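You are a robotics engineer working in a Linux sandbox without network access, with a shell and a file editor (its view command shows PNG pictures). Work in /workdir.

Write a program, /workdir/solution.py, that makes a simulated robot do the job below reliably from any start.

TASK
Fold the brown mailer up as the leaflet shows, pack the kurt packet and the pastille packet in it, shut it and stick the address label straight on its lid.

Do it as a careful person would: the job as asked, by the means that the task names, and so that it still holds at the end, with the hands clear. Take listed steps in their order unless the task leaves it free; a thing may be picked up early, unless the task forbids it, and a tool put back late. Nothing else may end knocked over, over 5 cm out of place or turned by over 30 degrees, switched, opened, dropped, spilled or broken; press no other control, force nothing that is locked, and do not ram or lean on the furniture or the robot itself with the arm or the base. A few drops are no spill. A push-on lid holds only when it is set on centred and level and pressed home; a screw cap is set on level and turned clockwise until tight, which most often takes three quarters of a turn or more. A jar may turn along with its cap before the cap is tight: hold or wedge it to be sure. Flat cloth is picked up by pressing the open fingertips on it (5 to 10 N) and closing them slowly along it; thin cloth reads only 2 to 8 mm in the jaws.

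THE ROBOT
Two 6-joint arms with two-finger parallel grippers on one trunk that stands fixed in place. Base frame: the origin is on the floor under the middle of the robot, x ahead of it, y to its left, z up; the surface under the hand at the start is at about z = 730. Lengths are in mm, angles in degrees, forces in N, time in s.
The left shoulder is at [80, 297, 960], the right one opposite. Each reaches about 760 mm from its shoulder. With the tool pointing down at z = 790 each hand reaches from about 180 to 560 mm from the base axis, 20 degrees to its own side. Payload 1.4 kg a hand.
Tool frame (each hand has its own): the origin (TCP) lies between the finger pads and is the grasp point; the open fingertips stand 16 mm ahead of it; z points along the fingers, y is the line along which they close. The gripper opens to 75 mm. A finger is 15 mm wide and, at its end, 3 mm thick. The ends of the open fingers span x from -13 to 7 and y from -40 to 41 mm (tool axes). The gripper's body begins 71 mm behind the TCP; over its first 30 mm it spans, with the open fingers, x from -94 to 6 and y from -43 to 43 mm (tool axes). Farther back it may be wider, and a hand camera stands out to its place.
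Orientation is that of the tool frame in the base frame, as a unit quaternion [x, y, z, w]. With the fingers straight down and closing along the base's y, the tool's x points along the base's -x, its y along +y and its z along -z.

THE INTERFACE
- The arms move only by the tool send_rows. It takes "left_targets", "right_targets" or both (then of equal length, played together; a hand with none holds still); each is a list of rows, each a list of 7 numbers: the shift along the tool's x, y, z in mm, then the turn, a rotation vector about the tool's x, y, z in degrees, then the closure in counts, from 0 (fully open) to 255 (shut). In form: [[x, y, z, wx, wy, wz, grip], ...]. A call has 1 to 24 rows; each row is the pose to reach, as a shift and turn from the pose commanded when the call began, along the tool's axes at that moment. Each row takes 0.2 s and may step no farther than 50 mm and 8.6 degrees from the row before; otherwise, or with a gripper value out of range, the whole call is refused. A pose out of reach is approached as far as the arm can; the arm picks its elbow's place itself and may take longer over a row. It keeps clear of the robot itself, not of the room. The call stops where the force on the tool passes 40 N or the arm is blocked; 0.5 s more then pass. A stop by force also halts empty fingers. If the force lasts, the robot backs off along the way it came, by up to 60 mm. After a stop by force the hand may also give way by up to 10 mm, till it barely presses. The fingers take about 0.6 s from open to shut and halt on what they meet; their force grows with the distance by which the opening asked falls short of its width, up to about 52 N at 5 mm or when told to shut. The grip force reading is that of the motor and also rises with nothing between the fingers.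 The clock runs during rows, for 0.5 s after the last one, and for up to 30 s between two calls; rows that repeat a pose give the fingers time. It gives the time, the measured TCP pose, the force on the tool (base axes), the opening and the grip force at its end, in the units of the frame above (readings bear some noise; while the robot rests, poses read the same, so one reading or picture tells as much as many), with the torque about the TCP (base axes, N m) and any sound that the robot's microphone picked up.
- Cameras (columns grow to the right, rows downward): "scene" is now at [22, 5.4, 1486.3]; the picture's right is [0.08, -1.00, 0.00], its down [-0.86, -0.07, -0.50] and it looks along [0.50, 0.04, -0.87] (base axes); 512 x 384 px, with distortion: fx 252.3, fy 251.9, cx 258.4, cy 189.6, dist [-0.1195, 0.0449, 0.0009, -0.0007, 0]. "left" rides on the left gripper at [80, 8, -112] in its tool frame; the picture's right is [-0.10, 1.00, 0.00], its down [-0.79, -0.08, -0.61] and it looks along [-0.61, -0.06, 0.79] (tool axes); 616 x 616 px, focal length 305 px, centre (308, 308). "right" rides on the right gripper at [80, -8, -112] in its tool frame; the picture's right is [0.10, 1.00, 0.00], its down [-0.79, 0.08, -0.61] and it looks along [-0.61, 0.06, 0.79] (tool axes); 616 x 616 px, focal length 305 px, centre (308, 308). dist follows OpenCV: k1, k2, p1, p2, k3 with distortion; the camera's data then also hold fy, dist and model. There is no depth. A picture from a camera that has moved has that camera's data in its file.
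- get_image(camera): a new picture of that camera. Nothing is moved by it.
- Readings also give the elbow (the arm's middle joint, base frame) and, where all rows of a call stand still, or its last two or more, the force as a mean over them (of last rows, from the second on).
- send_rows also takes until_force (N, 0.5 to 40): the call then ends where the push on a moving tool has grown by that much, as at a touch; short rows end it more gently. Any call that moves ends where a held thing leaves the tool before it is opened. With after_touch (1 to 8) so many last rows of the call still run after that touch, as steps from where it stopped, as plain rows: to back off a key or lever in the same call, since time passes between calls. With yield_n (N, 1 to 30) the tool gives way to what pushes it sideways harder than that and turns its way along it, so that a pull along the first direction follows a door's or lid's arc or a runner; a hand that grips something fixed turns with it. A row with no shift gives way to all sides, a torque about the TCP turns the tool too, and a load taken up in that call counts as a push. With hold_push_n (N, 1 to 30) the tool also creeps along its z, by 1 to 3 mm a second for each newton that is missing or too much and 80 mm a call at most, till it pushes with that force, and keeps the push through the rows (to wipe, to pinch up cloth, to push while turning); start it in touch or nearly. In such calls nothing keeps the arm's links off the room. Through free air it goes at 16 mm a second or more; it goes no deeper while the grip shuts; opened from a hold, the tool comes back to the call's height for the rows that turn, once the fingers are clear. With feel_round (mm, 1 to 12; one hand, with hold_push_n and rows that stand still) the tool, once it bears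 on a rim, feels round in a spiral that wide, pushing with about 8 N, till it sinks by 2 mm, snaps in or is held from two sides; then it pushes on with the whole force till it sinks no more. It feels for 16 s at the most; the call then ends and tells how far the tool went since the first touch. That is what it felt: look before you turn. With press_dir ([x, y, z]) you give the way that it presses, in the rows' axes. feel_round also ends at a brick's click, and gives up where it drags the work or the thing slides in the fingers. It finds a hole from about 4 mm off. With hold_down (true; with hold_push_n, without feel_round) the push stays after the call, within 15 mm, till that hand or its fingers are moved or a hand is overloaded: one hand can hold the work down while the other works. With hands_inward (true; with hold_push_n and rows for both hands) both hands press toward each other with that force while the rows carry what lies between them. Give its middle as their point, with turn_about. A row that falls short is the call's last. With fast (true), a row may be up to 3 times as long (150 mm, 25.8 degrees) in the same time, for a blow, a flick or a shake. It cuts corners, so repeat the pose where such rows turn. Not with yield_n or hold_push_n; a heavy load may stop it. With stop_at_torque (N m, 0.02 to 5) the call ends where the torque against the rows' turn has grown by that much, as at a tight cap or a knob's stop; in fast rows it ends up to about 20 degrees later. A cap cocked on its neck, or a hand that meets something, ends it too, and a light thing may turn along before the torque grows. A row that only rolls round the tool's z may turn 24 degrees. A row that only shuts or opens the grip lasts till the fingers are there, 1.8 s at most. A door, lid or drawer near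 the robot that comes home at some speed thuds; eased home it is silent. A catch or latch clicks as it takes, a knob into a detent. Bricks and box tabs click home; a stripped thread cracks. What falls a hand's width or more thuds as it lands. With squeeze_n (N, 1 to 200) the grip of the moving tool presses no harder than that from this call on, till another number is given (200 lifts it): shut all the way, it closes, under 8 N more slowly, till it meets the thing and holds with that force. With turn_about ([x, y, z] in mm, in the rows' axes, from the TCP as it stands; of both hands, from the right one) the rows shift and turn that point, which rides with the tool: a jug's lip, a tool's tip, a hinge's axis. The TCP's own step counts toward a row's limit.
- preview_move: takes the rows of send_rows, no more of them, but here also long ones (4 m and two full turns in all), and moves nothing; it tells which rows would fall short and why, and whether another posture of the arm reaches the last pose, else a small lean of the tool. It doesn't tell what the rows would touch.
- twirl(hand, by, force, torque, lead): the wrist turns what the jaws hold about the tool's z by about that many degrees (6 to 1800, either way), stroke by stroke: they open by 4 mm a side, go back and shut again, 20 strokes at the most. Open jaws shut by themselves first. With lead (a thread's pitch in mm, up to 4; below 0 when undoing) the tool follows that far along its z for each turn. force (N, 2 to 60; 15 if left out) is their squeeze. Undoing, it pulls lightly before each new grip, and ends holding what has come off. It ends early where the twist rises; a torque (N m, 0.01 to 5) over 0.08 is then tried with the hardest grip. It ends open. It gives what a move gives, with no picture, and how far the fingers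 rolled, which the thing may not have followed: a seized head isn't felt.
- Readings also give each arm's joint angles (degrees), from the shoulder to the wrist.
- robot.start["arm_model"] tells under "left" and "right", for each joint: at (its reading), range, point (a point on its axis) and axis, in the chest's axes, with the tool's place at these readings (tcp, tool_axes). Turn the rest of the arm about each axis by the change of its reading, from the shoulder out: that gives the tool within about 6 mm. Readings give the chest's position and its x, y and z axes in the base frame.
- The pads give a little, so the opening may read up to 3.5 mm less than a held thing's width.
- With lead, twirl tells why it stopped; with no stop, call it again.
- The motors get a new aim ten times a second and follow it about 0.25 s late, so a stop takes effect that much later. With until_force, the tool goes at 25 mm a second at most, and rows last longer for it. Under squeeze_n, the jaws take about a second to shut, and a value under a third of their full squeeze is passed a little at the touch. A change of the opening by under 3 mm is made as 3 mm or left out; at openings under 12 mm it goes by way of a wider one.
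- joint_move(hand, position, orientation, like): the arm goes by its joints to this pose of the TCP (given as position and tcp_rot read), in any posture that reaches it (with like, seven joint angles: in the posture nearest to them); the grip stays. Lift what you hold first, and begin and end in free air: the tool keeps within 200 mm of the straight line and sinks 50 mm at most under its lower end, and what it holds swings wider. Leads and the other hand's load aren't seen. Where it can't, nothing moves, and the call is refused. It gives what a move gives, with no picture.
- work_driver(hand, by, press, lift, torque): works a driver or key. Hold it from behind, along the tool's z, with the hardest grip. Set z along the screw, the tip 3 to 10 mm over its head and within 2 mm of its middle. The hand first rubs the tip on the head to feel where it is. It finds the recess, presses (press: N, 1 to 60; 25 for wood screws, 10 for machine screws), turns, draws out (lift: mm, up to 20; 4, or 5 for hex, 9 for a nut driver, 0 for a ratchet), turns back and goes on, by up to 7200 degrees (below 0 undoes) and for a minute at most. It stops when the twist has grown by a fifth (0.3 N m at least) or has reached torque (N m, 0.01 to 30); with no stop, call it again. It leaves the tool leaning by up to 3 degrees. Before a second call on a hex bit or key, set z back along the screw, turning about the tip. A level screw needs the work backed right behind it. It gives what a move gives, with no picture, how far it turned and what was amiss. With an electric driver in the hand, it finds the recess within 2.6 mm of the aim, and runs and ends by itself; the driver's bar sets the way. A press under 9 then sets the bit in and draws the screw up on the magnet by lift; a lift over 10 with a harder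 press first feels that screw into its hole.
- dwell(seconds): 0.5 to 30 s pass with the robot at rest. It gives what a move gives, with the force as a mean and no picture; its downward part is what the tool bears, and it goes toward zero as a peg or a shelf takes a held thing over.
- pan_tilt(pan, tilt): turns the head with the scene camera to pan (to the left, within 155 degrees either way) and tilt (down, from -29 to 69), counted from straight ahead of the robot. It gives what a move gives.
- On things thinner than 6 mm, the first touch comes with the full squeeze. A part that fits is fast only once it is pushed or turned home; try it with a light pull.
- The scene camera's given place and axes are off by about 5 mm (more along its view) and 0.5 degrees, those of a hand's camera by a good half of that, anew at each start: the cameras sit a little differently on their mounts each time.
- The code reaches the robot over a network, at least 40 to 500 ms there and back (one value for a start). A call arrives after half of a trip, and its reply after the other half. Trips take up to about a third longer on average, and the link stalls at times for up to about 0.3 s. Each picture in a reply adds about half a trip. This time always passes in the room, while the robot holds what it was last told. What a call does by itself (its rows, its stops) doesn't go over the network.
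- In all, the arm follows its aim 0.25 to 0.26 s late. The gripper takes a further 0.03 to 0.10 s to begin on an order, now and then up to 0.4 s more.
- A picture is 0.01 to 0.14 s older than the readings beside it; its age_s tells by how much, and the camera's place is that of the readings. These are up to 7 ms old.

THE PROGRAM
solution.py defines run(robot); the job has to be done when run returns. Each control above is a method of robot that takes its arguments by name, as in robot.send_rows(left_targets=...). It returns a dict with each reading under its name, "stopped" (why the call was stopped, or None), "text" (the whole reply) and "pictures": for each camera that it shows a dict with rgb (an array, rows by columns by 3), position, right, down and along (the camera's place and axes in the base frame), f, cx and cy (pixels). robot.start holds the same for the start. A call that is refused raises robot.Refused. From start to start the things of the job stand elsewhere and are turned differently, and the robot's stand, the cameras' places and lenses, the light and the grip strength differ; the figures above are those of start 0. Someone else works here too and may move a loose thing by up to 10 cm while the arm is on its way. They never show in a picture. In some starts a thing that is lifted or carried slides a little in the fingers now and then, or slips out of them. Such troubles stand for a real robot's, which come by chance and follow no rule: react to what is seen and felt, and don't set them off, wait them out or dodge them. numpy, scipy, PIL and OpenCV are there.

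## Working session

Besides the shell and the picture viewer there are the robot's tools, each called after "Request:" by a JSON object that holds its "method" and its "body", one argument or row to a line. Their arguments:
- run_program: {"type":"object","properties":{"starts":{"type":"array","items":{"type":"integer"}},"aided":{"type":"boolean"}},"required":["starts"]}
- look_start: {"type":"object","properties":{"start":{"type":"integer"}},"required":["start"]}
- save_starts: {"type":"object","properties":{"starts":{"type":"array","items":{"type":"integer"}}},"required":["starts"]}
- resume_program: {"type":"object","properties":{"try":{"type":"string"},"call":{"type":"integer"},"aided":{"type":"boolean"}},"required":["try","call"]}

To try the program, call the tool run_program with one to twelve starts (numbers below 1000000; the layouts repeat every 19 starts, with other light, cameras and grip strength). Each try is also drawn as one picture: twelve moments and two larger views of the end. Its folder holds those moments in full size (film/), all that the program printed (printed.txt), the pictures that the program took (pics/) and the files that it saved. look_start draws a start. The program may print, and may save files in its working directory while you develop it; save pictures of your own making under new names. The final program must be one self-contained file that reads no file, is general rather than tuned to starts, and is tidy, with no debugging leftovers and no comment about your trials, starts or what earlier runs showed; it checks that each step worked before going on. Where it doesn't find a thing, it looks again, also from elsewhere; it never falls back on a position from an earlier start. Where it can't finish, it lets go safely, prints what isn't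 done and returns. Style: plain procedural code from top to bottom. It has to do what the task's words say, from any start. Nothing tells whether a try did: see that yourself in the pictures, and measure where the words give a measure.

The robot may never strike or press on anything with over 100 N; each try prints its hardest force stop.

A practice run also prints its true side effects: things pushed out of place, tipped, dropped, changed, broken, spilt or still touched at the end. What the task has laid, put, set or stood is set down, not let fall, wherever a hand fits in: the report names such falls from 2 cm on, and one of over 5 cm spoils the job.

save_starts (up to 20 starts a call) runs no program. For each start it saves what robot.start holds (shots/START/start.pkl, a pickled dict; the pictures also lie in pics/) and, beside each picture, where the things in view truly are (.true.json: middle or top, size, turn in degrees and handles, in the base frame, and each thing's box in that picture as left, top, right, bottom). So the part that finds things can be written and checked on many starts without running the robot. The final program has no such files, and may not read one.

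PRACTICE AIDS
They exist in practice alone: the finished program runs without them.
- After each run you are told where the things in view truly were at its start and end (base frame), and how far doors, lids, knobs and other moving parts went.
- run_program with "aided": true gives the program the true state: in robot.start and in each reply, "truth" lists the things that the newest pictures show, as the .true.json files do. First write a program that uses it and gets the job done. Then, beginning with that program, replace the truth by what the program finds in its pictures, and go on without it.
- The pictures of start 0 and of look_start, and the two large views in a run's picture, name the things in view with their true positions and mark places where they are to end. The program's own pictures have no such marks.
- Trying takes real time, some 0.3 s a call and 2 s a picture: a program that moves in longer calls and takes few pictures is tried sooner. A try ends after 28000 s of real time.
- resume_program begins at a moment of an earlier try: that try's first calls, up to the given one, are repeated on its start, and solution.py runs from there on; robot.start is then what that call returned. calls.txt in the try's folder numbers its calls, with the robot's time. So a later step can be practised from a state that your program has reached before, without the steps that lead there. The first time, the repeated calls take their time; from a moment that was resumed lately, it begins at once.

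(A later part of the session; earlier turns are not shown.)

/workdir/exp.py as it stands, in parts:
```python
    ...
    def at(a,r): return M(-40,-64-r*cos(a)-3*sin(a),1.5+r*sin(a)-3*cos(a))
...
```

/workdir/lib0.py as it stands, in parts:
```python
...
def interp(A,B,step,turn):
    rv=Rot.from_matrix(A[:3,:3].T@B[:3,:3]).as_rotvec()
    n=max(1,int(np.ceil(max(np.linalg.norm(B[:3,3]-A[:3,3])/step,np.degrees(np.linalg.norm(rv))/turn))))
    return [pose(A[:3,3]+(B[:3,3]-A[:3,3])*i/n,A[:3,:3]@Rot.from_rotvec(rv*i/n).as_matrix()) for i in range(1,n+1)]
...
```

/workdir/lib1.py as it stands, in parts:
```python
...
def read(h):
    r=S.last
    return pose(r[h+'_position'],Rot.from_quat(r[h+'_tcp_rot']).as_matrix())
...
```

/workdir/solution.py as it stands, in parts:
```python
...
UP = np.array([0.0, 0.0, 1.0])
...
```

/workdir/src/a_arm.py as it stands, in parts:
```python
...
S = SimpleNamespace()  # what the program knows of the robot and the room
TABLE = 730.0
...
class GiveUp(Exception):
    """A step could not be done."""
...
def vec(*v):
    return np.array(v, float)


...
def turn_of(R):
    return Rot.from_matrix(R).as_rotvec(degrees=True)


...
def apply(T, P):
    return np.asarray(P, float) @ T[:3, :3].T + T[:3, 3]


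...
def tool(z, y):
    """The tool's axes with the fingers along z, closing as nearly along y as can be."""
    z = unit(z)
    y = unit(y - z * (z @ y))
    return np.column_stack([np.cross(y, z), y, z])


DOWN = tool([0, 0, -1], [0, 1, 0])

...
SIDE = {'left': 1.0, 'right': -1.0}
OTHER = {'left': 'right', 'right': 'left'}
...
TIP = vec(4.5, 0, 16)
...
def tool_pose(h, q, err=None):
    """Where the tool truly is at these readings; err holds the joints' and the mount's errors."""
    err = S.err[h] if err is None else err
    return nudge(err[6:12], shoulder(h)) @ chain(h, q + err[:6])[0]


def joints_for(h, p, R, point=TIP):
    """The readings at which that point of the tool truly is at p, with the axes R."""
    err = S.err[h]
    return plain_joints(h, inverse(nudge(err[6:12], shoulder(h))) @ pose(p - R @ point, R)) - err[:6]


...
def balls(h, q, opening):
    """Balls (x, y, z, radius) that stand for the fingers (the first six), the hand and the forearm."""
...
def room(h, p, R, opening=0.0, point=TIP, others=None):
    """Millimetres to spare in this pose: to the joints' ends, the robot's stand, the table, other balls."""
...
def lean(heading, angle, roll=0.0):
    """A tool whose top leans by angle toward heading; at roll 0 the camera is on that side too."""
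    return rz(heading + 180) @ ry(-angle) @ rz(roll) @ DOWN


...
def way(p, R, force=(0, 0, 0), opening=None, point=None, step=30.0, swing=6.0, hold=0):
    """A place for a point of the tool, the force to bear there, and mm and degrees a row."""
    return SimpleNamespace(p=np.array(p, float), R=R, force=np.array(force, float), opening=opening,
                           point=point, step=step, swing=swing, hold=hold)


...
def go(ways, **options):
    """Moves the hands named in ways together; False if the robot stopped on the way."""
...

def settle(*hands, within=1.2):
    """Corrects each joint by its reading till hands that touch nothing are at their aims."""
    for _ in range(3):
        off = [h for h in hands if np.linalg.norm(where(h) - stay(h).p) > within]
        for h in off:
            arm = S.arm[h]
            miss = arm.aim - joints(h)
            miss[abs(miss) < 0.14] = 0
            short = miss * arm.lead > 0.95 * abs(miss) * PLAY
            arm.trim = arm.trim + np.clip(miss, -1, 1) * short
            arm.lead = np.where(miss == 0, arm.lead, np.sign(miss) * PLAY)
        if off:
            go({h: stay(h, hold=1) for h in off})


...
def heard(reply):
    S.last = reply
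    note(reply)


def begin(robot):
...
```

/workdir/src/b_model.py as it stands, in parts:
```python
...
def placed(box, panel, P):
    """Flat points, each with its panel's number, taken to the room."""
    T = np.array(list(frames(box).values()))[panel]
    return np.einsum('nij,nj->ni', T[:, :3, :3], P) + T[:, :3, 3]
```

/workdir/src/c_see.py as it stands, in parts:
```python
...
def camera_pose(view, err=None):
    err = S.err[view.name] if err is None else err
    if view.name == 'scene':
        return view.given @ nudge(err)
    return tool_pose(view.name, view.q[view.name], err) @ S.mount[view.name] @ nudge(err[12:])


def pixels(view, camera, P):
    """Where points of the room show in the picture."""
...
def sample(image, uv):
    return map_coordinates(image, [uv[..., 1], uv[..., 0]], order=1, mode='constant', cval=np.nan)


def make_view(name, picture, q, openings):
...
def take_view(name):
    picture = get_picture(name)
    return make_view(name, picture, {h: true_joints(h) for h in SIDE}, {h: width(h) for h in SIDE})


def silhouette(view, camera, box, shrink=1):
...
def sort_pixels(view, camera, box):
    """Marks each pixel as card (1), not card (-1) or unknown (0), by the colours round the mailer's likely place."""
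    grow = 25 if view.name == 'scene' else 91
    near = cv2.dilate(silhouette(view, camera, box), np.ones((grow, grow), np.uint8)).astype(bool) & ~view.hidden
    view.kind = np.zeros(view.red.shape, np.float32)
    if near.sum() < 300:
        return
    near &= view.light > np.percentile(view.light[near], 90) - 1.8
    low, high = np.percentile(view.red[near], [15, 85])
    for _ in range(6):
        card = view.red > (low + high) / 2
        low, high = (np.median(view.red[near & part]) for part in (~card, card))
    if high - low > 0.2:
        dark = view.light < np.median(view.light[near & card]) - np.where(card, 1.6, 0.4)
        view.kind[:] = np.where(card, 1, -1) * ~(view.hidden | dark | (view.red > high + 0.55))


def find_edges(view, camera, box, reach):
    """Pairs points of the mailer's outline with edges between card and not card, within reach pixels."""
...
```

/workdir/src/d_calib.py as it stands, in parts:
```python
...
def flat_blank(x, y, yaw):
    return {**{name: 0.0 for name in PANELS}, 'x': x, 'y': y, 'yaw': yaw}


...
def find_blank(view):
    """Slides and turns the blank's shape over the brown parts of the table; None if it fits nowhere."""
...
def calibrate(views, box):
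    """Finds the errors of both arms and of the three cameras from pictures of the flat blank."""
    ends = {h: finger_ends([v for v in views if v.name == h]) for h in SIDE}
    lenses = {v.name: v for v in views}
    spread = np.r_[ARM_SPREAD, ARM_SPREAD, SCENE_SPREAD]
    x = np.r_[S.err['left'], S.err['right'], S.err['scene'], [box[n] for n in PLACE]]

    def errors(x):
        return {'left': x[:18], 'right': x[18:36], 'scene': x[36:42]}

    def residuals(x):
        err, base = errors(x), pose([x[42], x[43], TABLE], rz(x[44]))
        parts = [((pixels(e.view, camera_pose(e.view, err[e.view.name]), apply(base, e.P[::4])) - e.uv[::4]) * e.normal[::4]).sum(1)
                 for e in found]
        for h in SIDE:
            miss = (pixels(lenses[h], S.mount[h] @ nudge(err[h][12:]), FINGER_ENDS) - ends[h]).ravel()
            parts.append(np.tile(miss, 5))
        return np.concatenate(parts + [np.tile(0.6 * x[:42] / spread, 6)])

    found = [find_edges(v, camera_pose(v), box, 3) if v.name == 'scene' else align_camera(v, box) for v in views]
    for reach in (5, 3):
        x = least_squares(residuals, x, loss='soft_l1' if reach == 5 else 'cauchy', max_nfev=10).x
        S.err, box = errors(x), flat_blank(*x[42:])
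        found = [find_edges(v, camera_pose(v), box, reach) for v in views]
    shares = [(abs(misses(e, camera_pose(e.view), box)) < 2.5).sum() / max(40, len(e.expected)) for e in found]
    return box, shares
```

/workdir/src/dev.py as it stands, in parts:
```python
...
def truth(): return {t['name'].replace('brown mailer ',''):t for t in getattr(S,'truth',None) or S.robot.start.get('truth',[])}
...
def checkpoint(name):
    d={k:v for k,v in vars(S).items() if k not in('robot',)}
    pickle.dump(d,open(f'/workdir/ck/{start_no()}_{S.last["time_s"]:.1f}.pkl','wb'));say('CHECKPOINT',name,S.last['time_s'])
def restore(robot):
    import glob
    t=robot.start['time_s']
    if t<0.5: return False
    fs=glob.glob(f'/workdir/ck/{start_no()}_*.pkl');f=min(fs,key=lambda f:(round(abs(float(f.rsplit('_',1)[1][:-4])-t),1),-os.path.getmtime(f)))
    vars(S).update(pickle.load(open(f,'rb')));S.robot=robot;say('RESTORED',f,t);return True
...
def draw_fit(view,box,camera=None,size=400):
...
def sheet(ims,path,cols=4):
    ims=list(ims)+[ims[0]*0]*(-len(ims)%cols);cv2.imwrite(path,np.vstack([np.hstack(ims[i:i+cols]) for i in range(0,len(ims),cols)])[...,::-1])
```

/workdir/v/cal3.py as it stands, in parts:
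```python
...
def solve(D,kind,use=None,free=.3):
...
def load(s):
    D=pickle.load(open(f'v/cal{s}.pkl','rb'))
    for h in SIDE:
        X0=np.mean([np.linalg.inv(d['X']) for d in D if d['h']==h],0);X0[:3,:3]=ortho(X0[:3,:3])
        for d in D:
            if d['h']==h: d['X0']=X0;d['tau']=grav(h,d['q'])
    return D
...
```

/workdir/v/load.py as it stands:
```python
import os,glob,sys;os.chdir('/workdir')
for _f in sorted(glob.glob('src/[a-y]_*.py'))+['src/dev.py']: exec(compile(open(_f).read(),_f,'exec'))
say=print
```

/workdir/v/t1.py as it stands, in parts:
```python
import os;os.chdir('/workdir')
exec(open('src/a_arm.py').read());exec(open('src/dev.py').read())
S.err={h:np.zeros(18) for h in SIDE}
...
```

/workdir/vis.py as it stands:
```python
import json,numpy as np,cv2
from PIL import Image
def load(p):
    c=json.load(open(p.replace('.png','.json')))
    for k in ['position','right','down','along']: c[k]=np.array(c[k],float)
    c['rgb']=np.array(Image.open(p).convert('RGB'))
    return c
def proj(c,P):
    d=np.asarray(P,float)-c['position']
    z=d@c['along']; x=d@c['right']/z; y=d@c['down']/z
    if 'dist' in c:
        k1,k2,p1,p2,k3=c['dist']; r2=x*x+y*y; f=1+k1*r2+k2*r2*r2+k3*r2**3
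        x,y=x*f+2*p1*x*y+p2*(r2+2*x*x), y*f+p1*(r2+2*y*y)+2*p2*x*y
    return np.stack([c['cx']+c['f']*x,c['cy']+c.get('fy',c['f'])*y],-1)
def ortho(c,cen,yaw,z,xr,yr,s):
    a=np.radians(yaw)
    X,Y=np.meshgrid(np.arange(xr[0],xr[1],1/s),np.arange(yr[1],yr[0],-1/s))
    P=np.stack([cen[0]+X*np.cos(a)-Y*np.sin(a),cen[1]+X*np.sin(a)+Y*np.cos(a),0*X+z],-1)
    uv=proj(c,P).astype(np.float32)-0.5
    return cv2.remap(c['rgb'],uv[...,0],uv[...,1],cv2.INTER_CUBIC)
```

View /workdir/start0/pics/000_scene.png

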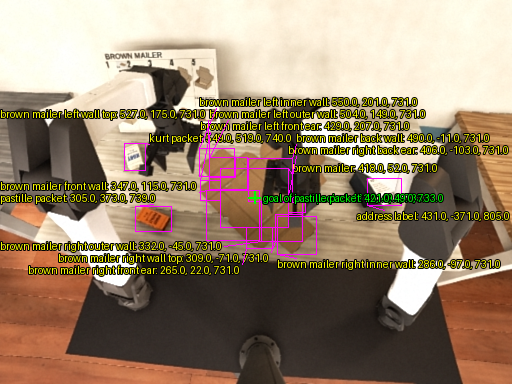

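```bash
cd /workdir; python3 - <<'E'
import re
s=open('src/d_calib.py').read()
s=s.replace("""    for reach in (5, 3):
        x = least_squares(residuals, x, loss='soft_l1' if reach == 5 else 'cauchy', max_nfev=10).x
        S.err, box = errors(x), flat_blank(*x[42:])
        found = [find_edges(v, camera_pose(v), box, reach) for v in views]
""","""    for reach in (6, 4):
        x = robust_fit(residuals, x, (50, 10, 3, 1.5, 1) if reach == 6 else (1.5, 1, 1), plain=46 + 4)
        S.err, box = errors(x), flat_blank(*x[42:])
        found = [find_edges(v, camera_pose(v), box, reach) for v in views]
""")
s=s.replace("parts.append(np.tile(miss, 5))","parts.append(2 * miss)").replace("[np.tile(0.6 * x[:42] / spread, 6)]","[1.5 * x[:42] / spread]")
open('src/d_calib.py','w').write(s)
s=open('src/a_arm.py').read()
s=s.replace('''DOWN = tool(''','''def robust_fit(residuals, x, scales, plain):
    """Gauss-Newton steps that discount misses beyond each scale in turn, but for the last few, plain, ones."""
    for scale in scales:
        r = residuals(x)
        J = np.column_stack([(residuals(x + d) - r) / 0.01 for d in 0.01 * np.eye(len(x))])
        step = np.zeros(len(x))
        for _ in range(6):
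            weight = 1 / (1 + ((r + J @ step) / scale) ** 2)
            weight[len(r) - plain:] = 1
            step = -np.linalg.solve((J.T * weight) @ J + 1e-9 * np.eye(len(x)), (J.T * weight) @ r)
        x = x + step
    return x


DOWN = tool(''')
open('src/a_arm.py','w').write(s)
E
python3 v/caltest.py
```

```text
16 4 [ 420.4   26.8 -109.4] [ 418.7   30.7 -109.4] rms [2.4 2.8 1.9] mean [-1.   0.9  0.1] [ 1.3 -1.9 -0.2] min share 0.00 t 0.3 1.5
16 4 [ 420.4   26.8 -109.4] [ 419.9   28.5 -109.3] rms [2.1 2.5 3. ] mean [-0.2  1.2  1.9] [-0.6 -0.8  1.4] min share 0.00 t 0.3 1.4
16 6 [ 420.4   26.8 -109.4] [ 420.2   31.4 -109. ] rms [1.4 2.4 2.3] mean [0.3 0.6 1.5] [ 0.4 -1.  -0.1] min share 0.00 t 0.3 2.1
16 6 [ 420.4   26.8 -109.4] [ 422.9   30.9 -109.1] rms [2.2 2.1 1.9] mean [-2.   0.9  1.8] [-0.2 -0.8 -1.3] min share 0.63 t 0.3 2.1
16 9 [ 420.4   26.8 -109.4] [ 420.8   31.3 -109.2] rms [1.7 2.  1.4] mean [ 0.1 -0.5 -0.7] [ 0.7 -1.5 -0.6] min share 0.80 t 0.3 3.2
16 9 [ 420.4   26.8 -109.4] [ 422.1   30.6 -109. ] rms [2.  1.9 1.7] mean [-1.4  0.3  0.8] [-1.3 -0.   1.5] min share 0.00 t 0.2 3.1
35 4 [ 431.3   32.3 -109.5] [ 421.3   32.  -109.2] rms [2.  1.9 1.7] mean [-0.7 -0.3  1.3] [ 1.5 -0.3 -1.1] min share 0.74 t 0.3 1.4
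35 4 [ 431.3   32.3 -109.5] [ 421.3   31.5 -109. ] rms [3.1 3.4 1.5] mean [-3.   3.   1.3] [ 0.7 -1.7 -0.6] min share 0.63 t 0.3 1.5
35 6 [ 431.3   32.3 -109.5] [ 422.9   31.7 -109.2] rms [2.  2.1 1.3] mean [-2.2  0.4  1.2] [-0.1  1.4  0.3] min share 0.83 t 0.3 2.1
35 6 [ 431.3   32.3 -109.5] [ 422.2   32.7 -109.1] rms [1.4 1.7 1.4] mean [-0.7 -0.   0.2] [-0.2  0.2  0.9] min share 0.76 t 0.3 2.1
35 9 [ 431.3   32.3 -109.5] [ 421.7   32.1 -109.1] rms [1.2 1.7 0.9] mean [ 0.1  0.  -0.1] [-0.3  0.7  0. ] min share 0.00 t 0.3 3.2
35 9 [ 431.3   32.3 -109.5] [ 422.2   31.6 -109.2] rms [1.4 2.  1.3] mean [-1.  -1.   0.1] [-0.5 -0.7  0.8] min share 0.00 t 0.3 3.4
54 4 [ 437.7   29.  -109.1] [ 423.2   32.6 -109. ] rms [1.7 2.1 1. ] mean [-1.  -0.4  0. ] [-1.2 -1.3  0.2] min share 0.98 t 0.3 1.5
54 4 [ 437.7   29.  -109.1] [ 425.3   31.7 -109. ] rms [1.3 3.5 1.8] mean [-0.2  3.3  1.2] [-0.8 -1.  -1.6] min share 0.96 t 0.3 1.5
54 6 [ 437.7   29.  -109.1] [ 423.3   33.8 -108.9] rms [1.3 1.9 1.2] mean [-0.7 -1.8  0.2] [-0.2 -0.3  0.2] min share 0.82 t 0.3 2.2
54 6 [ 437.7   29.  -109.1] [ 423.6   31.4 -108.8] rms [1.7 2.4 2.1] mean [0.6 2.  1.5] [-0.5  0.5  1.1] min share 0.91 t 0.3 2.2
54 9 [ 437.7   29.  -109.1] [ 423.8   33.3 -108.9] rms [1.5 1.7 1.2] mean [-1.2 -1.1 -0. ] [-0.6  0.2  0.7] min share 0.74 t 0.3 3.4
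54 9 [ 437.7   29.  -109.1] [ 423.8   32.8 -108.9] rms [1.2 1.7 1.1] mean [-0.6  0.2 -0.2] [-0.3 -0.5  0.9] min share 0.51 t 0.3 3.3
```

```bash
cd /workdir; cat > v/caltest2.py <<'E'
exec(open('/workdir/v/load.py').read())
ims=[]
for s in(16,35,54):
    raw=pickle.load(open(f'runs/014_start{s}/calib.pkl','rb'));D=pickle.load(open(f'v/cal{s}.pkl','rb'));cal=pickle.load(open(f'ck/cal{s}.pkl','rb'))
    S.mount={h:cal[h+'X'] for h in SIDE}
    S.err={'left':np.zeros(18),'right':np.zeros(18),'scene':np.zeros(6)}
    pq={h:joints_for(h,[300,330*SIDE[h],960],DOWN) for h in SIDE};op={h:75 for h in SIDE};t0=time.time()
    sv=make_view('scene',raw[0][2],pq,op);box=find_blank(sv)
    views=[sv]+[make_view(raw[1+i][0],raw[1+i][2],{**pq,raw[1+i][0]:D[i]['q']},op) for i in range(40)]
    box,sh=calibrate(views,box);print(s,np.round(sh,2).tolist(),box['x'],box['y'])
    for i in np.argsort(sh)[:3]: ims.append(draw_fit(views[i],box))
sheet(ims,'v/a.png',3)
E
python3 v/caltest2.py
```

```text
16 [1.0, 0.96, 0.91, 0.99, 0.97, 0.83, 1.0, 0.86, 0.91, 0.85, 1.0, 0.99, 0.86, 0.0, 0.66, 0.0, 0.88, 0.89, 0.83, 1.0, 0.94, 0.87, 1.0, 0.92, 0.86, 0.98, 0.93, 0.79, 0.8, 0.99, 0.9, 0.88, 0.93, 0.94, 0.99, 1.0, 0.53, 0.92, 0.89, 1.0, 0.99] 421.67329297325335 30.913107447751788
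35 [1.0, 0.73, 0.89, 0.99, 0.0, 0.85, 0.66, 0.92, 0.97, 0.99, 0.59, 0.86, 0.8, 0.94, 0.98, 0.71, 0.95, 0.97, 1.0, 0.9, 0.92, 0.97, 0.95, 0.86, 0.78, 0.96, 0.67, 1.0, 0.92, 0.99, 0.69, 0.94, 0.97, 1.0, 0.99, 0.99, 0.93, 1.0, 1.0, 0.91, 0.99] 421.98269812374144 32.72443051693395
54 [1.0, 1.0, 0.98, 0.85, 0.88, 1.0, 0.99, 0.98, 0.51, 0.98, 0.91, 0.44, 0.97, 0.76, 0.83, 0.88, 0.93, 1.0, 0.98, 0.82, 0.9, 0.93, 0.88, 0.98, 1.0, 0.97, 0.99, 0.99, 0.96, 1.0, 1.0, 0.94, 0.99, 0.95, 0.99, 1.0, 0.96, 1.0, 0.95, 0.84, 0.99] 423.3242488747229 32.17461912039499
```

View /workdir/v/a.png

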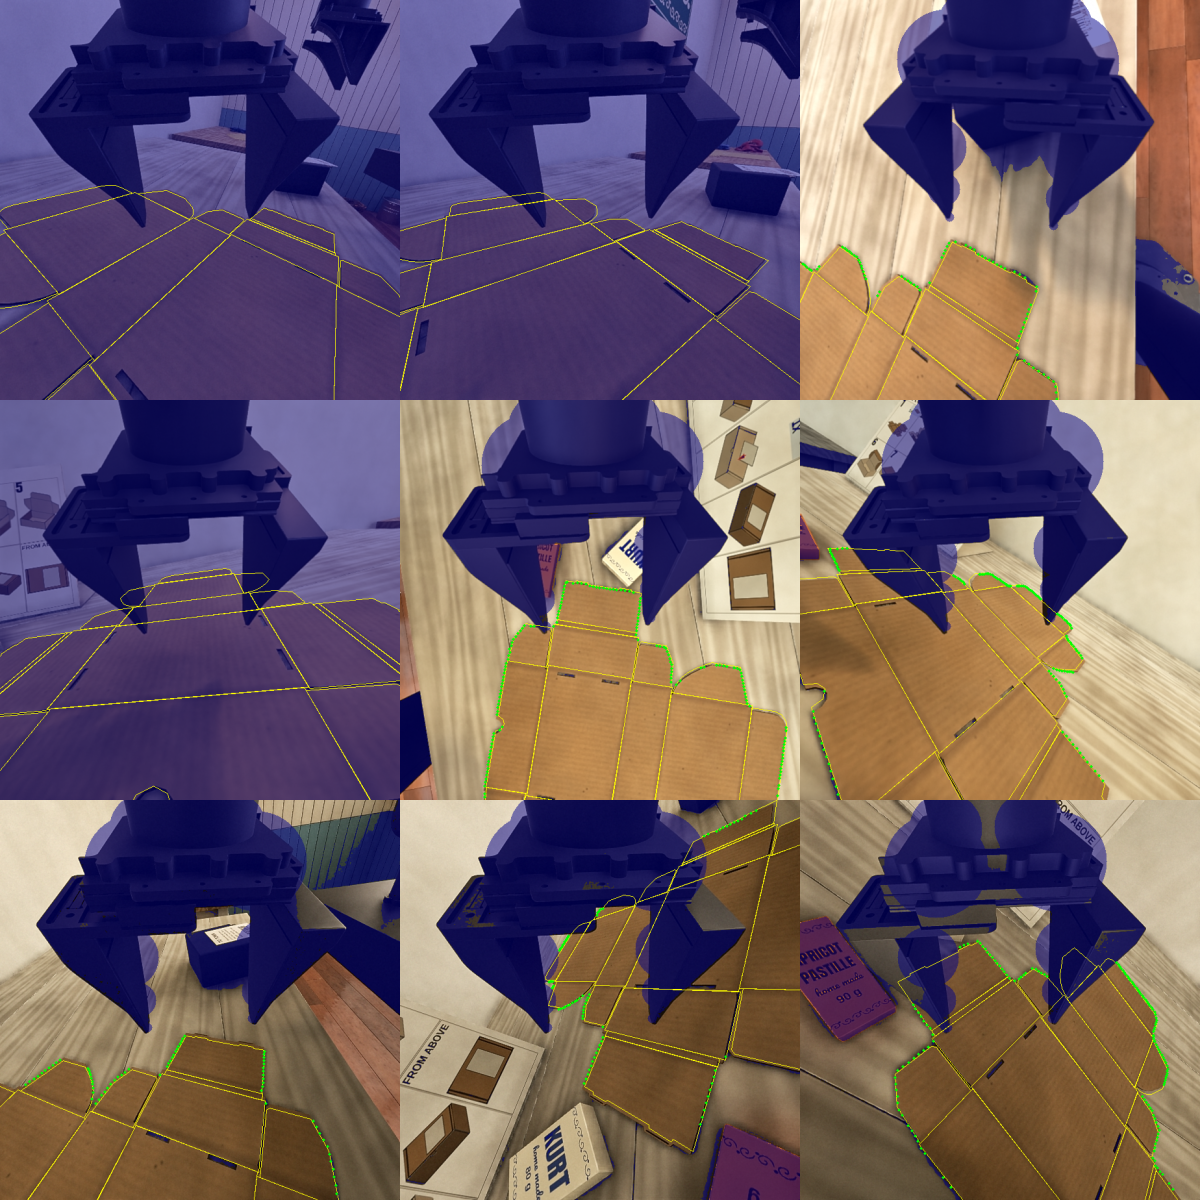

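```bash
cd /workdir; python3 - <<'E'
s=open('src/c_see.py').read()
s=s.replace("""    near = cv2.dilate(silhouette(view, camera, box), np.ones((grow, grow), np.uint8)).astype(bool) & ~view.hidden
    view.kind = np.zeros(view.red.shape, np.float32)
    if near.sum() < 300:
        return
    near &= view.light > np.percentile(view.light[near], 90) - 1.8
    low, high = np.percentile(view.red[near], [15, 85])
    for _ in range(6):
        card = view.red > (low + high) / 2
        low, high = (np.median(view.red[near & part]) for part in (~card, card))
""","""    inside = silhouette(view, camera, box)
    near = cv2.dilate(inside, np.ones((grow, grow), np.uint8)).astype(bool) & ~view.hidden
    view.kind = np.zeros(view.red.shape, np.float32)
    if near.any():
        near &= view.light > np.percentile(view.light[near], 90) - 1.8
    if min((near & (inside == k)).sum() for k in (0, 1)) < 200:
        return
    low, high = np.percentile(view.red[near & (inside == 0)], 20), np.percentile(view.red[near & (inside == 1)], 65)
    for _ in range(4):
        card = view.red > (low + high) / 2
        low, high = (np.median(np.r_[view.red[near & part], low]) for part in (~card, card))
""")
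open('src/c_see.py','w').write(s)
E
python3 v/caltest2.py; cat v/lay.py
```

```text
16 [1.0, 0.95, 0.91, 0.99, 0.97, 0.86, 1.0, 0.83, 0.91, 0.84, 1.0, 1.0, 0.89, 0.98, 0.74, 0.83, 0.87, 0.84, 0.83, 1.0, 0.96, 0.87, 1.0, 0.92, 0.86, 0.98, 0.93, 0.79, 0.8, 0.99, 0.9, 0.88, 0.93, 0.94, 0.99, 1.0, 0.53, 0.92, 0.89, 1.0, 0.99] 421.7937670107873 31.02430759429387
35 [1.0, 0.73, 0.89, 0.99, 1.0, 0.86, 0.67, 0.92, 0.98, 0.99, 0.6, 0.86, 0.81, 0.94, 0.97, 0.71, 0.93, 0.97, 1.0, 0.9, 0.93, 0.97, 0.95, 0.86, 0.78, 0.96, 0.67, 1.0, 0.92, 0.99, 0.69, 0.94, 0.97, 1.0, 0.99, 0.99, 0.93, 1.0, 1.0, 0.91, 0.99] 421.97111552180706 32.70251160279553
54 [1.0, 1.0, 0.98, 0.85, 0.88, 1.0, 0.99, 0.98, 0.51, 0.98, 0.91, 0.44, 0.97, 0.76, 0.83, 0.88, 0.93, 1.0, 0.98, 0.82, 0.9, 0.93, 0.88, 0.98, 1.0, 0.97, 0.99, 0.99, 0.96, 1.0, 1.0, 0.94, 0.99, 0.95, 0.99, 1.0, 0.96, 1.0, 0.95, 0.84, 0.99] 423.3242488747229 32.17461912039499
import sys;sys.path.insert(0,'.')
from vis import *
import glob
ims=[]
for s in range(19):
    c=load(glob.glob(f'shots/{s}/**/*scene.png',recursive=True)[0])
    im=ortho(c,(0,0),-90,730,(-650,650),(100,950),0.3)
    im=np.ascontiguousarray(im)
    f=lambda x,y:(int((650-y)*0.3),int((950-x)*0.3))
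    cv2.polylines(im,[np.array([f(284,231),f(284,-231),f(540,-231),f(540,-141),f(718,-87),f(718,87),f(540,141),f(540,231)])],True,(0,255,0))
    cv2.putText(im,str(s),(3,14),0,0.5,(255,0,0),2)
    ims.append(im)
ims.append(ims[0]*0)
Image.fromarray(np.vstack([np.hstack(ims[i:i+4]) for i in range(0,20,4)])).save('v/lay.png')
```

View /workdir/v/lay.png

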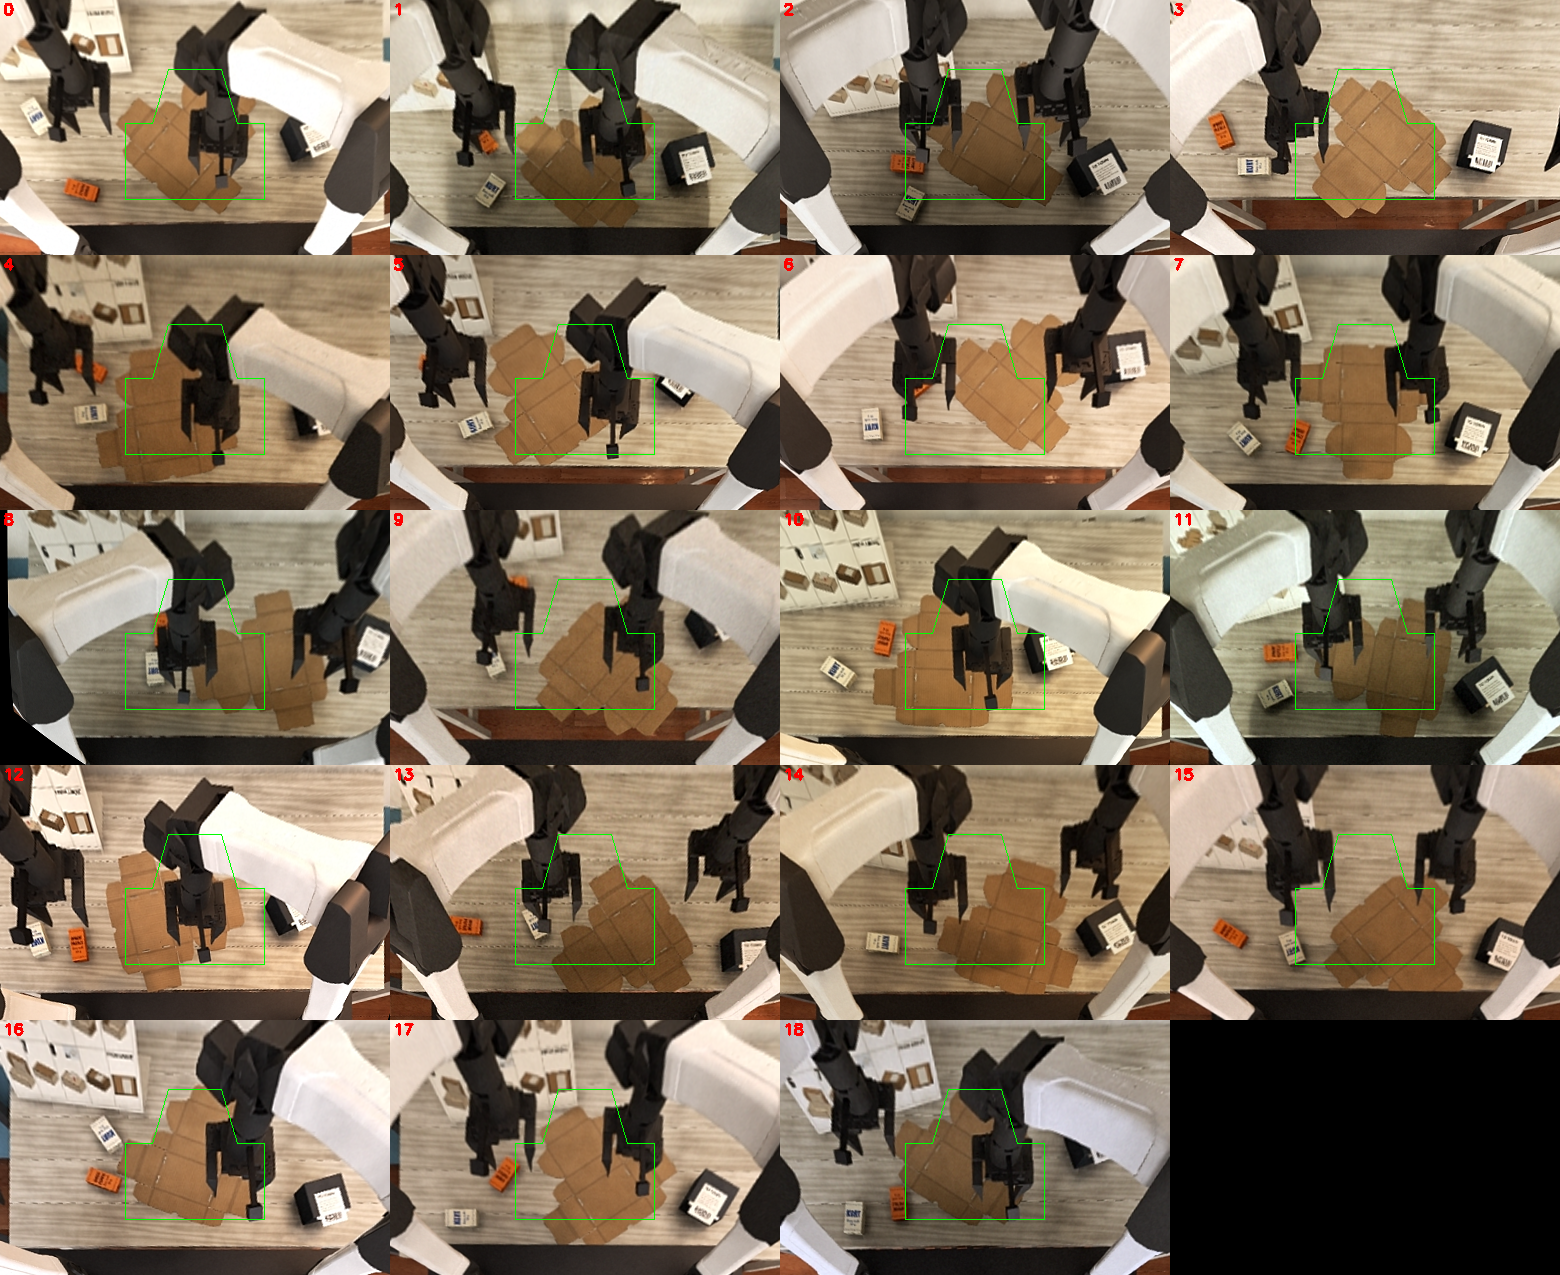

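```bash
cd /workdir; python3 - <<'E'
import json,glob
names=set()
for f in glob.glob('shots/*/**/*.true.json',recursive=True):
    d=json.load(open(f));L=d if isinstance(d,list) else d.get('things',d)
    for t in L: names.add(t['name'])
print(names)
f=glob.glob('shots/2/**/*scene.true.json',recursive=True)[0]
for t in json.load(open(f)):
    if not t['name'].startswith('brown mailer '): print(t)
E
python3 - <<'E'
import cv2,glob,numpy as np
ims=[]
for s in (2,16,18,10):
    f=glob.glob(f'/workdir/shots/{s}/**/*left.png',recursive=True)[0];ims.append(cv2.imread(f)[::-1,::-1])
cv2.imwrite('/workdir/v/a.png',np.vstack([np.hstack(ims[:2]),np.hstack(ims[2:])]))
E
```

```text
{'brown mailer right back ear', 'brown mailer right lid wing', 'brown mailer left wall top', 'brown mailer', 'brown mailer left outer wall', 'brown mailer right front ear', 'brown mailer left back ear', 'brown mailer left lid wing', 'brown mailer right inner wall', 'brown mailer lid', 'brown mailer left front ear', 'brown mailer front wall', 'brown mailer left inner wall', 'address label', 'brown mailer right outer wall', 'label feeder', 'brown mailer right wall top', 'brown mailer inside', 'brown mailer tuck flap', 'pastille packet', 'brown mailer back wall', 'kurt packet'}Traceback (most recent call last):
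  File "<stdin>", line 9, in <module>
TypeError: string indices must be integers, not 'str'
```

View /workdir/v/a.png

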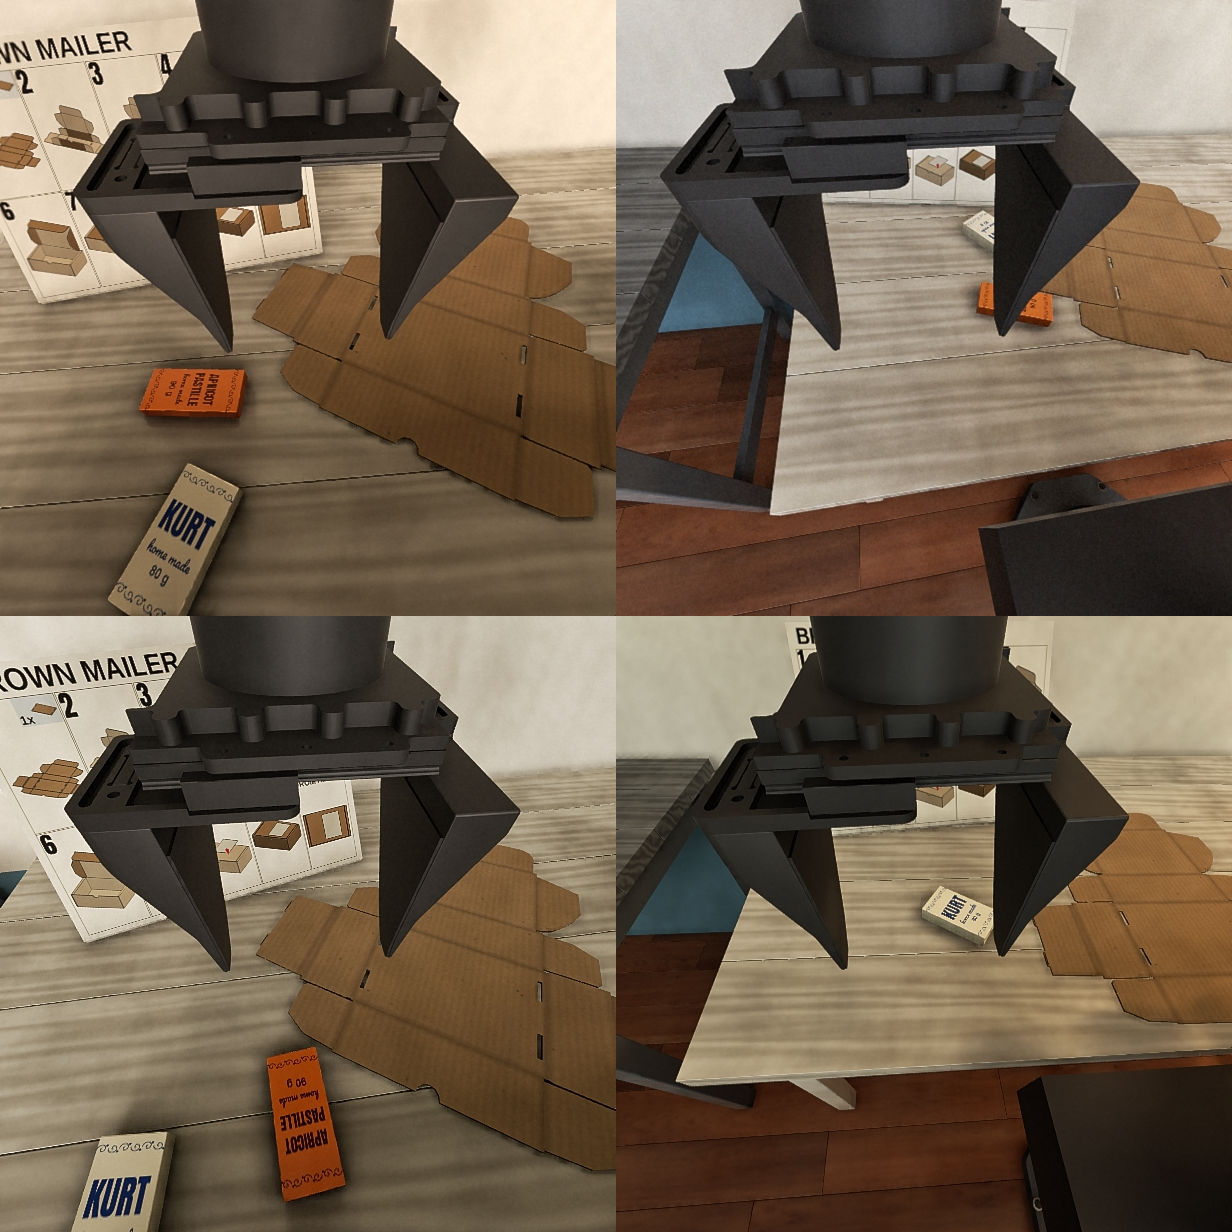

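```bash
cd /workdir; python3 - <<'E'
import json,glob,pickle
out={}
for s in range(19):
    T={}
    for f in glob.glob(f'shots/{s}/**/*.true.json',recursive=True):
        for t in json.load(open(f))['things']: T[t['name']]=t
    out[s]=T
    g=lambda n:[round(v) for v in T[n].get('centre',T[n].get('top'))[:2]]+[round(T[n].get('yaw',0))] if n in T else None
    print(s,'box',g('brown mailer'),'feeder',g('label feeder'),'label',g('address label'),'kurt',g('kurt packet'),'past',g('pastille packet'))
pickle.dump(out,open('v/layouts.pkl','wb'))
print(out[0]['label feeder'],out[0]['address label'],out[0]['kurt packet'])
E
```

```text
0 box [418, 52, -132] feeder None label [431, -371, -67] kurt [549, 519, 119] past [305, 373, 162]
1 box [367, 29, -131] feeder None label [361, -331, -74] kurt [306, 308, -124] past [486, 340, -49]
2 box [423, -63, -121] feeder [354, -376, -61] label [325, -392, -61] kurt [258, 208, -116] past [389, 219, 174]
3 box [503, -78, 48] feeder [437, -367, -104] label [405, -359, -104] kurt [394, 370, 1] past [515, 479, -69]
4 box [339, 92, -81] feeder None label [384, -403, -77] kurt [417, 338, -174] past [569, 345, -27]
5 box [429, 91, -55] feeder None label [495, -280, -128] kurt [376, 366, 24] past [571, 498, 169]
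6 box [487, -114, -131] feeder None label [553, -481, -81] kurt [380, 340, 95] past [507, 196, 40]
7 box [516, -15, 89] feeder [346, -327, -108] label [314, -317, -108] kurt [331, 389, 134] past [338, 219, -111]
8 box [452, -290, 11] feeder None label [448, -530, -114] kurt [418, 138, 93] past [546, 114, 90]
9 box [459, -32, 139] feeder None label [534, -424, -60] kurt [446, 298, -68] past [685, 240, 7]
10 box [356, 103, -91] feeder [470, -237, -73] label [439, -247, -73] kurt [402, 444, -34] past [514, 293, 78]
11 box [418, -147, -11] feeder [341, -375, -55] label [314, -393, -55] kurt [328, 293, -153] past [469, 277, 4]
12 box [427, 150, -168] feeder None label [418, -325, -64] kurt [365, 518, 108] past [348, 385, -83]
13 box [391, -179, 32] feeder None label [277, -508, -86] kurt [415, 165, 116] past [408, 401, 174]
14 box [331, -115, -107] feeder [386, -421, -60] label [358, -437, -60] kurt [355, 296, 173] past [527, 162, 154]
15 box [391, -62, 131] feeder None label [295, -416, -111] kurt [325, 248, 111] past [374, 454, -32]
16 box [424, 29, -109] feeder [333, -395, -74] label [301, -404, -74] kurt [562, 293, 125] past [414, 303, -20]
17 box [356, -79, -56] feeder None label [298, -365, -120] kurt [273, 404, 1] past [418, 266, 55]
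18 box [443, 67, -123] feeder None label [480, -373, -71] kurt [291, 396, -94] past [337, 253, 94]Traceback (most recent call last):
  File "<stdin>", line 11, in <module>
KeyError: 'label feeder'
```

```bash
cd /workdir; python3 - <<'E'
s=open('src/a_arm.py').read()
s=s.replace('''def settle(''','''def route(h, p, R, opening=None, point=TIP, over=0.0):
    """Long rows through free air: up to the height over, across with each joint turning the short way, down to p."""
    T = tool_pose(h, S.arm[h].aim)
    start, end = (np.r_[v[:2], max(v[2], over)] for v in (apply(T, point), np.array(p, float)))
    q0, q1 = joints_for(h, start, T[:3, :3], point), joints_for(h, end, R, point)
    swing = np.linalg.norm(turn_of(T[:3, :3].T @ R))
    n = 1 + int(np.ceil(max(np.linalg.norm(end - start) / 70, abs(q1 - q0).max() / 15, swing / 14)))
    ways = [way(start, T[:3, :3], point=point, step=45)] if over > apply(T, point)[2] + 1 else []
    for t in np.interp(np.arange(1, n + 1), [0, 1, n - 1, n], [0, 0.5, n - 1.5, n - 1]) / (n - 1) if n > 2 else (0.5, 1):
        ways.append(way(start + (end - start) * t, tool_pose(h, q0 + (q1 - q0) * t)[:3, :3], opening=opening, point=point,
                        step=120, swing=22))
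    return ways + [way(p, R, step=35)]


def fly(routes):
    """Takes hands along routes; a stop on the way ends the job."""
    if not go(routes, fast=True):
        raise GiveUp('an arm met something on its way')


def settle(''')
open('src/a_arm.py','w').write(s)
s=open('src/d_calib.py').read()
s+='''

def rest(h):
    """The route to a place at the side from which the arm hides nothing of the table."""
    return route(h, (240, 440 * SIDE[h], 975), DOWN, over=TABLE + 190)


def calibration_poses(h):
    s = SIDE[h]
    x, y = np.clip(at(0, 40, 0)[:2], (380, -110), (450, 110))
    return [(vec(x + dx, y + s * dy, z), lean(s * heading, angle, s * roll)) for dx, dy, z, heading, angle, roll in (
        (-30, 180, 900, 170, 5, 0), (-50, 140, 850, 140, 30, 0), (10, 150, 860, 120, 40, 55), (20, 130, 850, 90, 12, 0),
        (50, 190, 860, 90, 30, -25), (-40, 170, 850, 60, 8, 0), (0, 150, 880, 110, 25, -10))]


def find_and_calibrate():
    fly({h: rest(h) for h in SIDE})
    for pan in (None, 0, 25, -25):
        if pan is not None:
            heard(S.robot.pan_tilt(pan=pan, tilt=58))
        views = [take_view('scene')]
        S.box = find_blank(views[0])
        if S.box:
            break
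    else:
        raise GiveUp('the flat mailer was not found')
    for poses in zip(*map(calibration_poses, SIDE)):
        fly({h: route(h, p, R) + [way(p, R, hold=1)] for h, (p, R) in zip(SIDE, poses)})
        views += [take_view(h) for h in SIDE]
    S.box, shares = calibrate(views, S.box)
    S.views = views
    say('shares', np.round(shares, 2).tolist())
    if np.median(shares) < 0.5:
        raise GiveUp('the pictures of the mailer do not agree')
'''
open('src/d_calib.py','w').write(s)
E
cat > v/t2.py <<'E'
exec(open('/workdir/v/load.py').read())
L=pickle.load(open('v/layouts.pkl','rb'));st=pickle.load(open('shots/0/start.pkl','rb'))
begin(SimpleNamespace(start=st))
for s in range(19):
    m=L[s]['brown mailer'];S.box=flat_blank(*m['centre'][:2],m['yaw']);out=[]
    for P in zip(*map(calibration_poses,SIDE)):
        q={h:joints_for(h,p,R) for h,(p,R) in zip(SIDE,P)}
        for h,(p,R) in zip(SIDE,P):
            v=make_view(h,st['pictures'][h],q,{k:75 for k in SIDE});cam=camera_pose(v);W=placed(S.box,EDGE_PANEL,EDGE_POINT);uv=pixels(v,cam,W)
            ok=np.nan_to_num(sample((~v.hidden).astype(float),uv))>.5;ok&=uv[:,1]<400
            out.append('%d/%d'%(room(h,p,R,75,others=balls(OTHER[h],q[OTHER[h]],75)),100*ok.mean()))
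    print(s,*out)
for h in SIDE: print(np.array([joints_for(h,p,R) for p,R in calibration_poses(h)]))
E
python3 v/t2.py
```

```text
0 84/71 76/80 88/89 88/90 136/70 136/68 92/82 92/84 20/87 51/88 60/74 89/74 156/91 162/94
1 100/71 99/80 39/90 39/91 87/69 87/68 92/82 92/85 38/87 42/88 88/74 92/74 149/91 149/94
2 59/71 88/83 90/93 90/92 139/71 139/70 72/81 92/86 84/92 -16/93 99/70 23/73 161/88 143/95
3 69/72 86/71 90/84 90/91 139/69 139/68 85/88 92/85 66/94 3/93 102/64 44/74 162/89 151/92
4 109/76 86/76 24/91 24/92 71/68 71/68 92/87 92/83 -31/97 108/95 22/69 91/69 132/91 132/89
5 88/83 48/72 90/90 90/93 139/71 139/73 92/84 56/83 -33/89 98/95 5/73 92/71 136/94 158/91
6 48/72 88/86 90/90 90/94 139/85 139/77 56/79 92/74 98/95 -33/85 92/53 5/62 158/91 136/90
7 77/78 81/78 90/82 90/84 139/74 139/74 92/83 92/83 44/90 26/92 83/78 66/78 160/94 157/95
8 52/62 91/79 85/87 85/72 133/65 133/53 62/52 92/61 99/91 -33/75 95/58 6/69 161/84 138/66
9 75/69 93/67 73/88 73/84 122/61 122/62 92/83 92/82 75/89 -3/97 111/73 40/69 169/90 154/86
10 106/76 79/76 38/93 38/94 86/68 86/69 92/84 92/85 -32/97 106/97 17/68 106/69 148/90 148/91
11 64/77 97/73 66/89 66/90 115/59 115/66 82/78 92/81 102/85 -33/89 105/76 9/75 170/87 144/97
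12 94/73 58/77 76/89 76/89 124/66 124/60 92/81 72/79 -34/89 101/87 7/74 100/77 141/95 165/87
13 83/58 109/72 24/87 24/80 71/59 71/57 92/75 92/85 115/93 -39/91 91/69 12/79 132/88 132/88
14 83/68 109/77 24/92 24/86 71/66 71/65 92/80 92/88 115/95 -39/96 91/69 12/70 132/88 132/95
15 89/71 109/63 24/84 24/81 71/56 71/58 92/82 92/82 102/89 -23/94 91/76 30/73 132/89 132/85
16 82/74 76/82 90/95 90/93 139/71 139/71 92/79 92/87 25/95 45/95 65/68 84/72 157/88 160/94
17 93/83 106/71 32/89 32/92 80/68 80/70 92/87 92/84 80/90 0/91 100/72 53/73 141/95 141/91
18 85/73 70/86 90/95 90/91 139/77 139/73 92/80 86/83 7/93 62/90 48/67 99/72 152/89 162/98
[[  11.6   28.    83.4   63.6   90.1    1.6]
 [  15.4    8.5  124.5   19.3   78.   -21.6]
 [   0.3   25.2  105.2   26.7   56.3    2.3]
 [  18.2   37.5   79.3   59.4   78.6  -71.5]
 [   1.6   35.6   82.1   61.4   60.  -113.1]
 [  17.2   22.7  102.5   56.6   82.2 -103. ]
 [  11.6   21.7   97.6   46.9   68.9  -65.8]]
[[ 23.5  34.6  73.2  67.4  91.2  13.5]
 [ 29.9  15.2 116.5  18.7  85.   -8.8]
 [ 13.4  26.1 104.9  19.1  62.2  16. ]
 [ 28.7  46.   64.9  63.3  79.5 -60.7]
 [ 13.7  36.4  81.   54.9  60.9 -99.3]
 [ 29.9  29.7  92.   58.3  82.  -90.1]
 [ 24.2  26.6  90.9  44.5  72.4 -53. ]]
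```

```bash
cd /workdir; sed -i 's/(50, 190, 860, 90, 30, -25), (-40, 170, 850, 60, 8, 0)/(50, 190, 860, 90, 30, -5), (-40, 170, 850, 70, 8, 0)/' src/d_calib.py; python3 v/t2.py | awk 'NR<20{print $10,$11,$12,$13}' | tr '\n' ';'
cat > exp.py <<'E'
def work():
    find_and_calibrate()
    say('box',np.array([S.box[k] for k in PLACE]),'true',truth().get('brown mailer',{}).get('centre'),truth().get('brown mailer',{}).get('yaw'),'t',S.last['time_s'])
    for h in S.err: say(h,S.err[h])
    pickle.dump((S.views,S.err,S.box,S.mount),open('views.pkl','wb'));del S.views
    checkpoint('calibrated')
def run(robot):
    begin(robot);restore(robot)
    try: work()
    except GiveUp as e: say('GAVE UP',e)
E
cat > mk.sh <<'E'
cd /workdir; cat src/[a-y]_*.py src/dev.py ${1:-exp.py} > solution.py; python3 -m py_compile solution.py
E
sh mk.sh
```

```text
92/89 105/96 101/79 115/76;119/89 123/96 107/78 107/76;113/89 66/97 104/76 64/72;109/95 81/94 110/70 85/77;53/95 160/94 63/69 90/73;50/96 115/90 47/72 97/78;115/88 50/91 97/65 47/70;101/94 93/93 115/74 107/76;119/75 49/78 100/69 47/71;123/93 79/90 116/78 81/76;51/93 151/96 58/70 106/70;133/90 49/95 109/84 50/78;49/95 126/93 48/78 104/85;161/89 44/92 90/78 54/79;161/87 44/96 90/74 54/71;158/93 60/89 90/78 72/77;93/90 102/97 106/73 115/70;147/97 82/91 99/71 94/78;83/88 108/97 88/75 111/72;
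```

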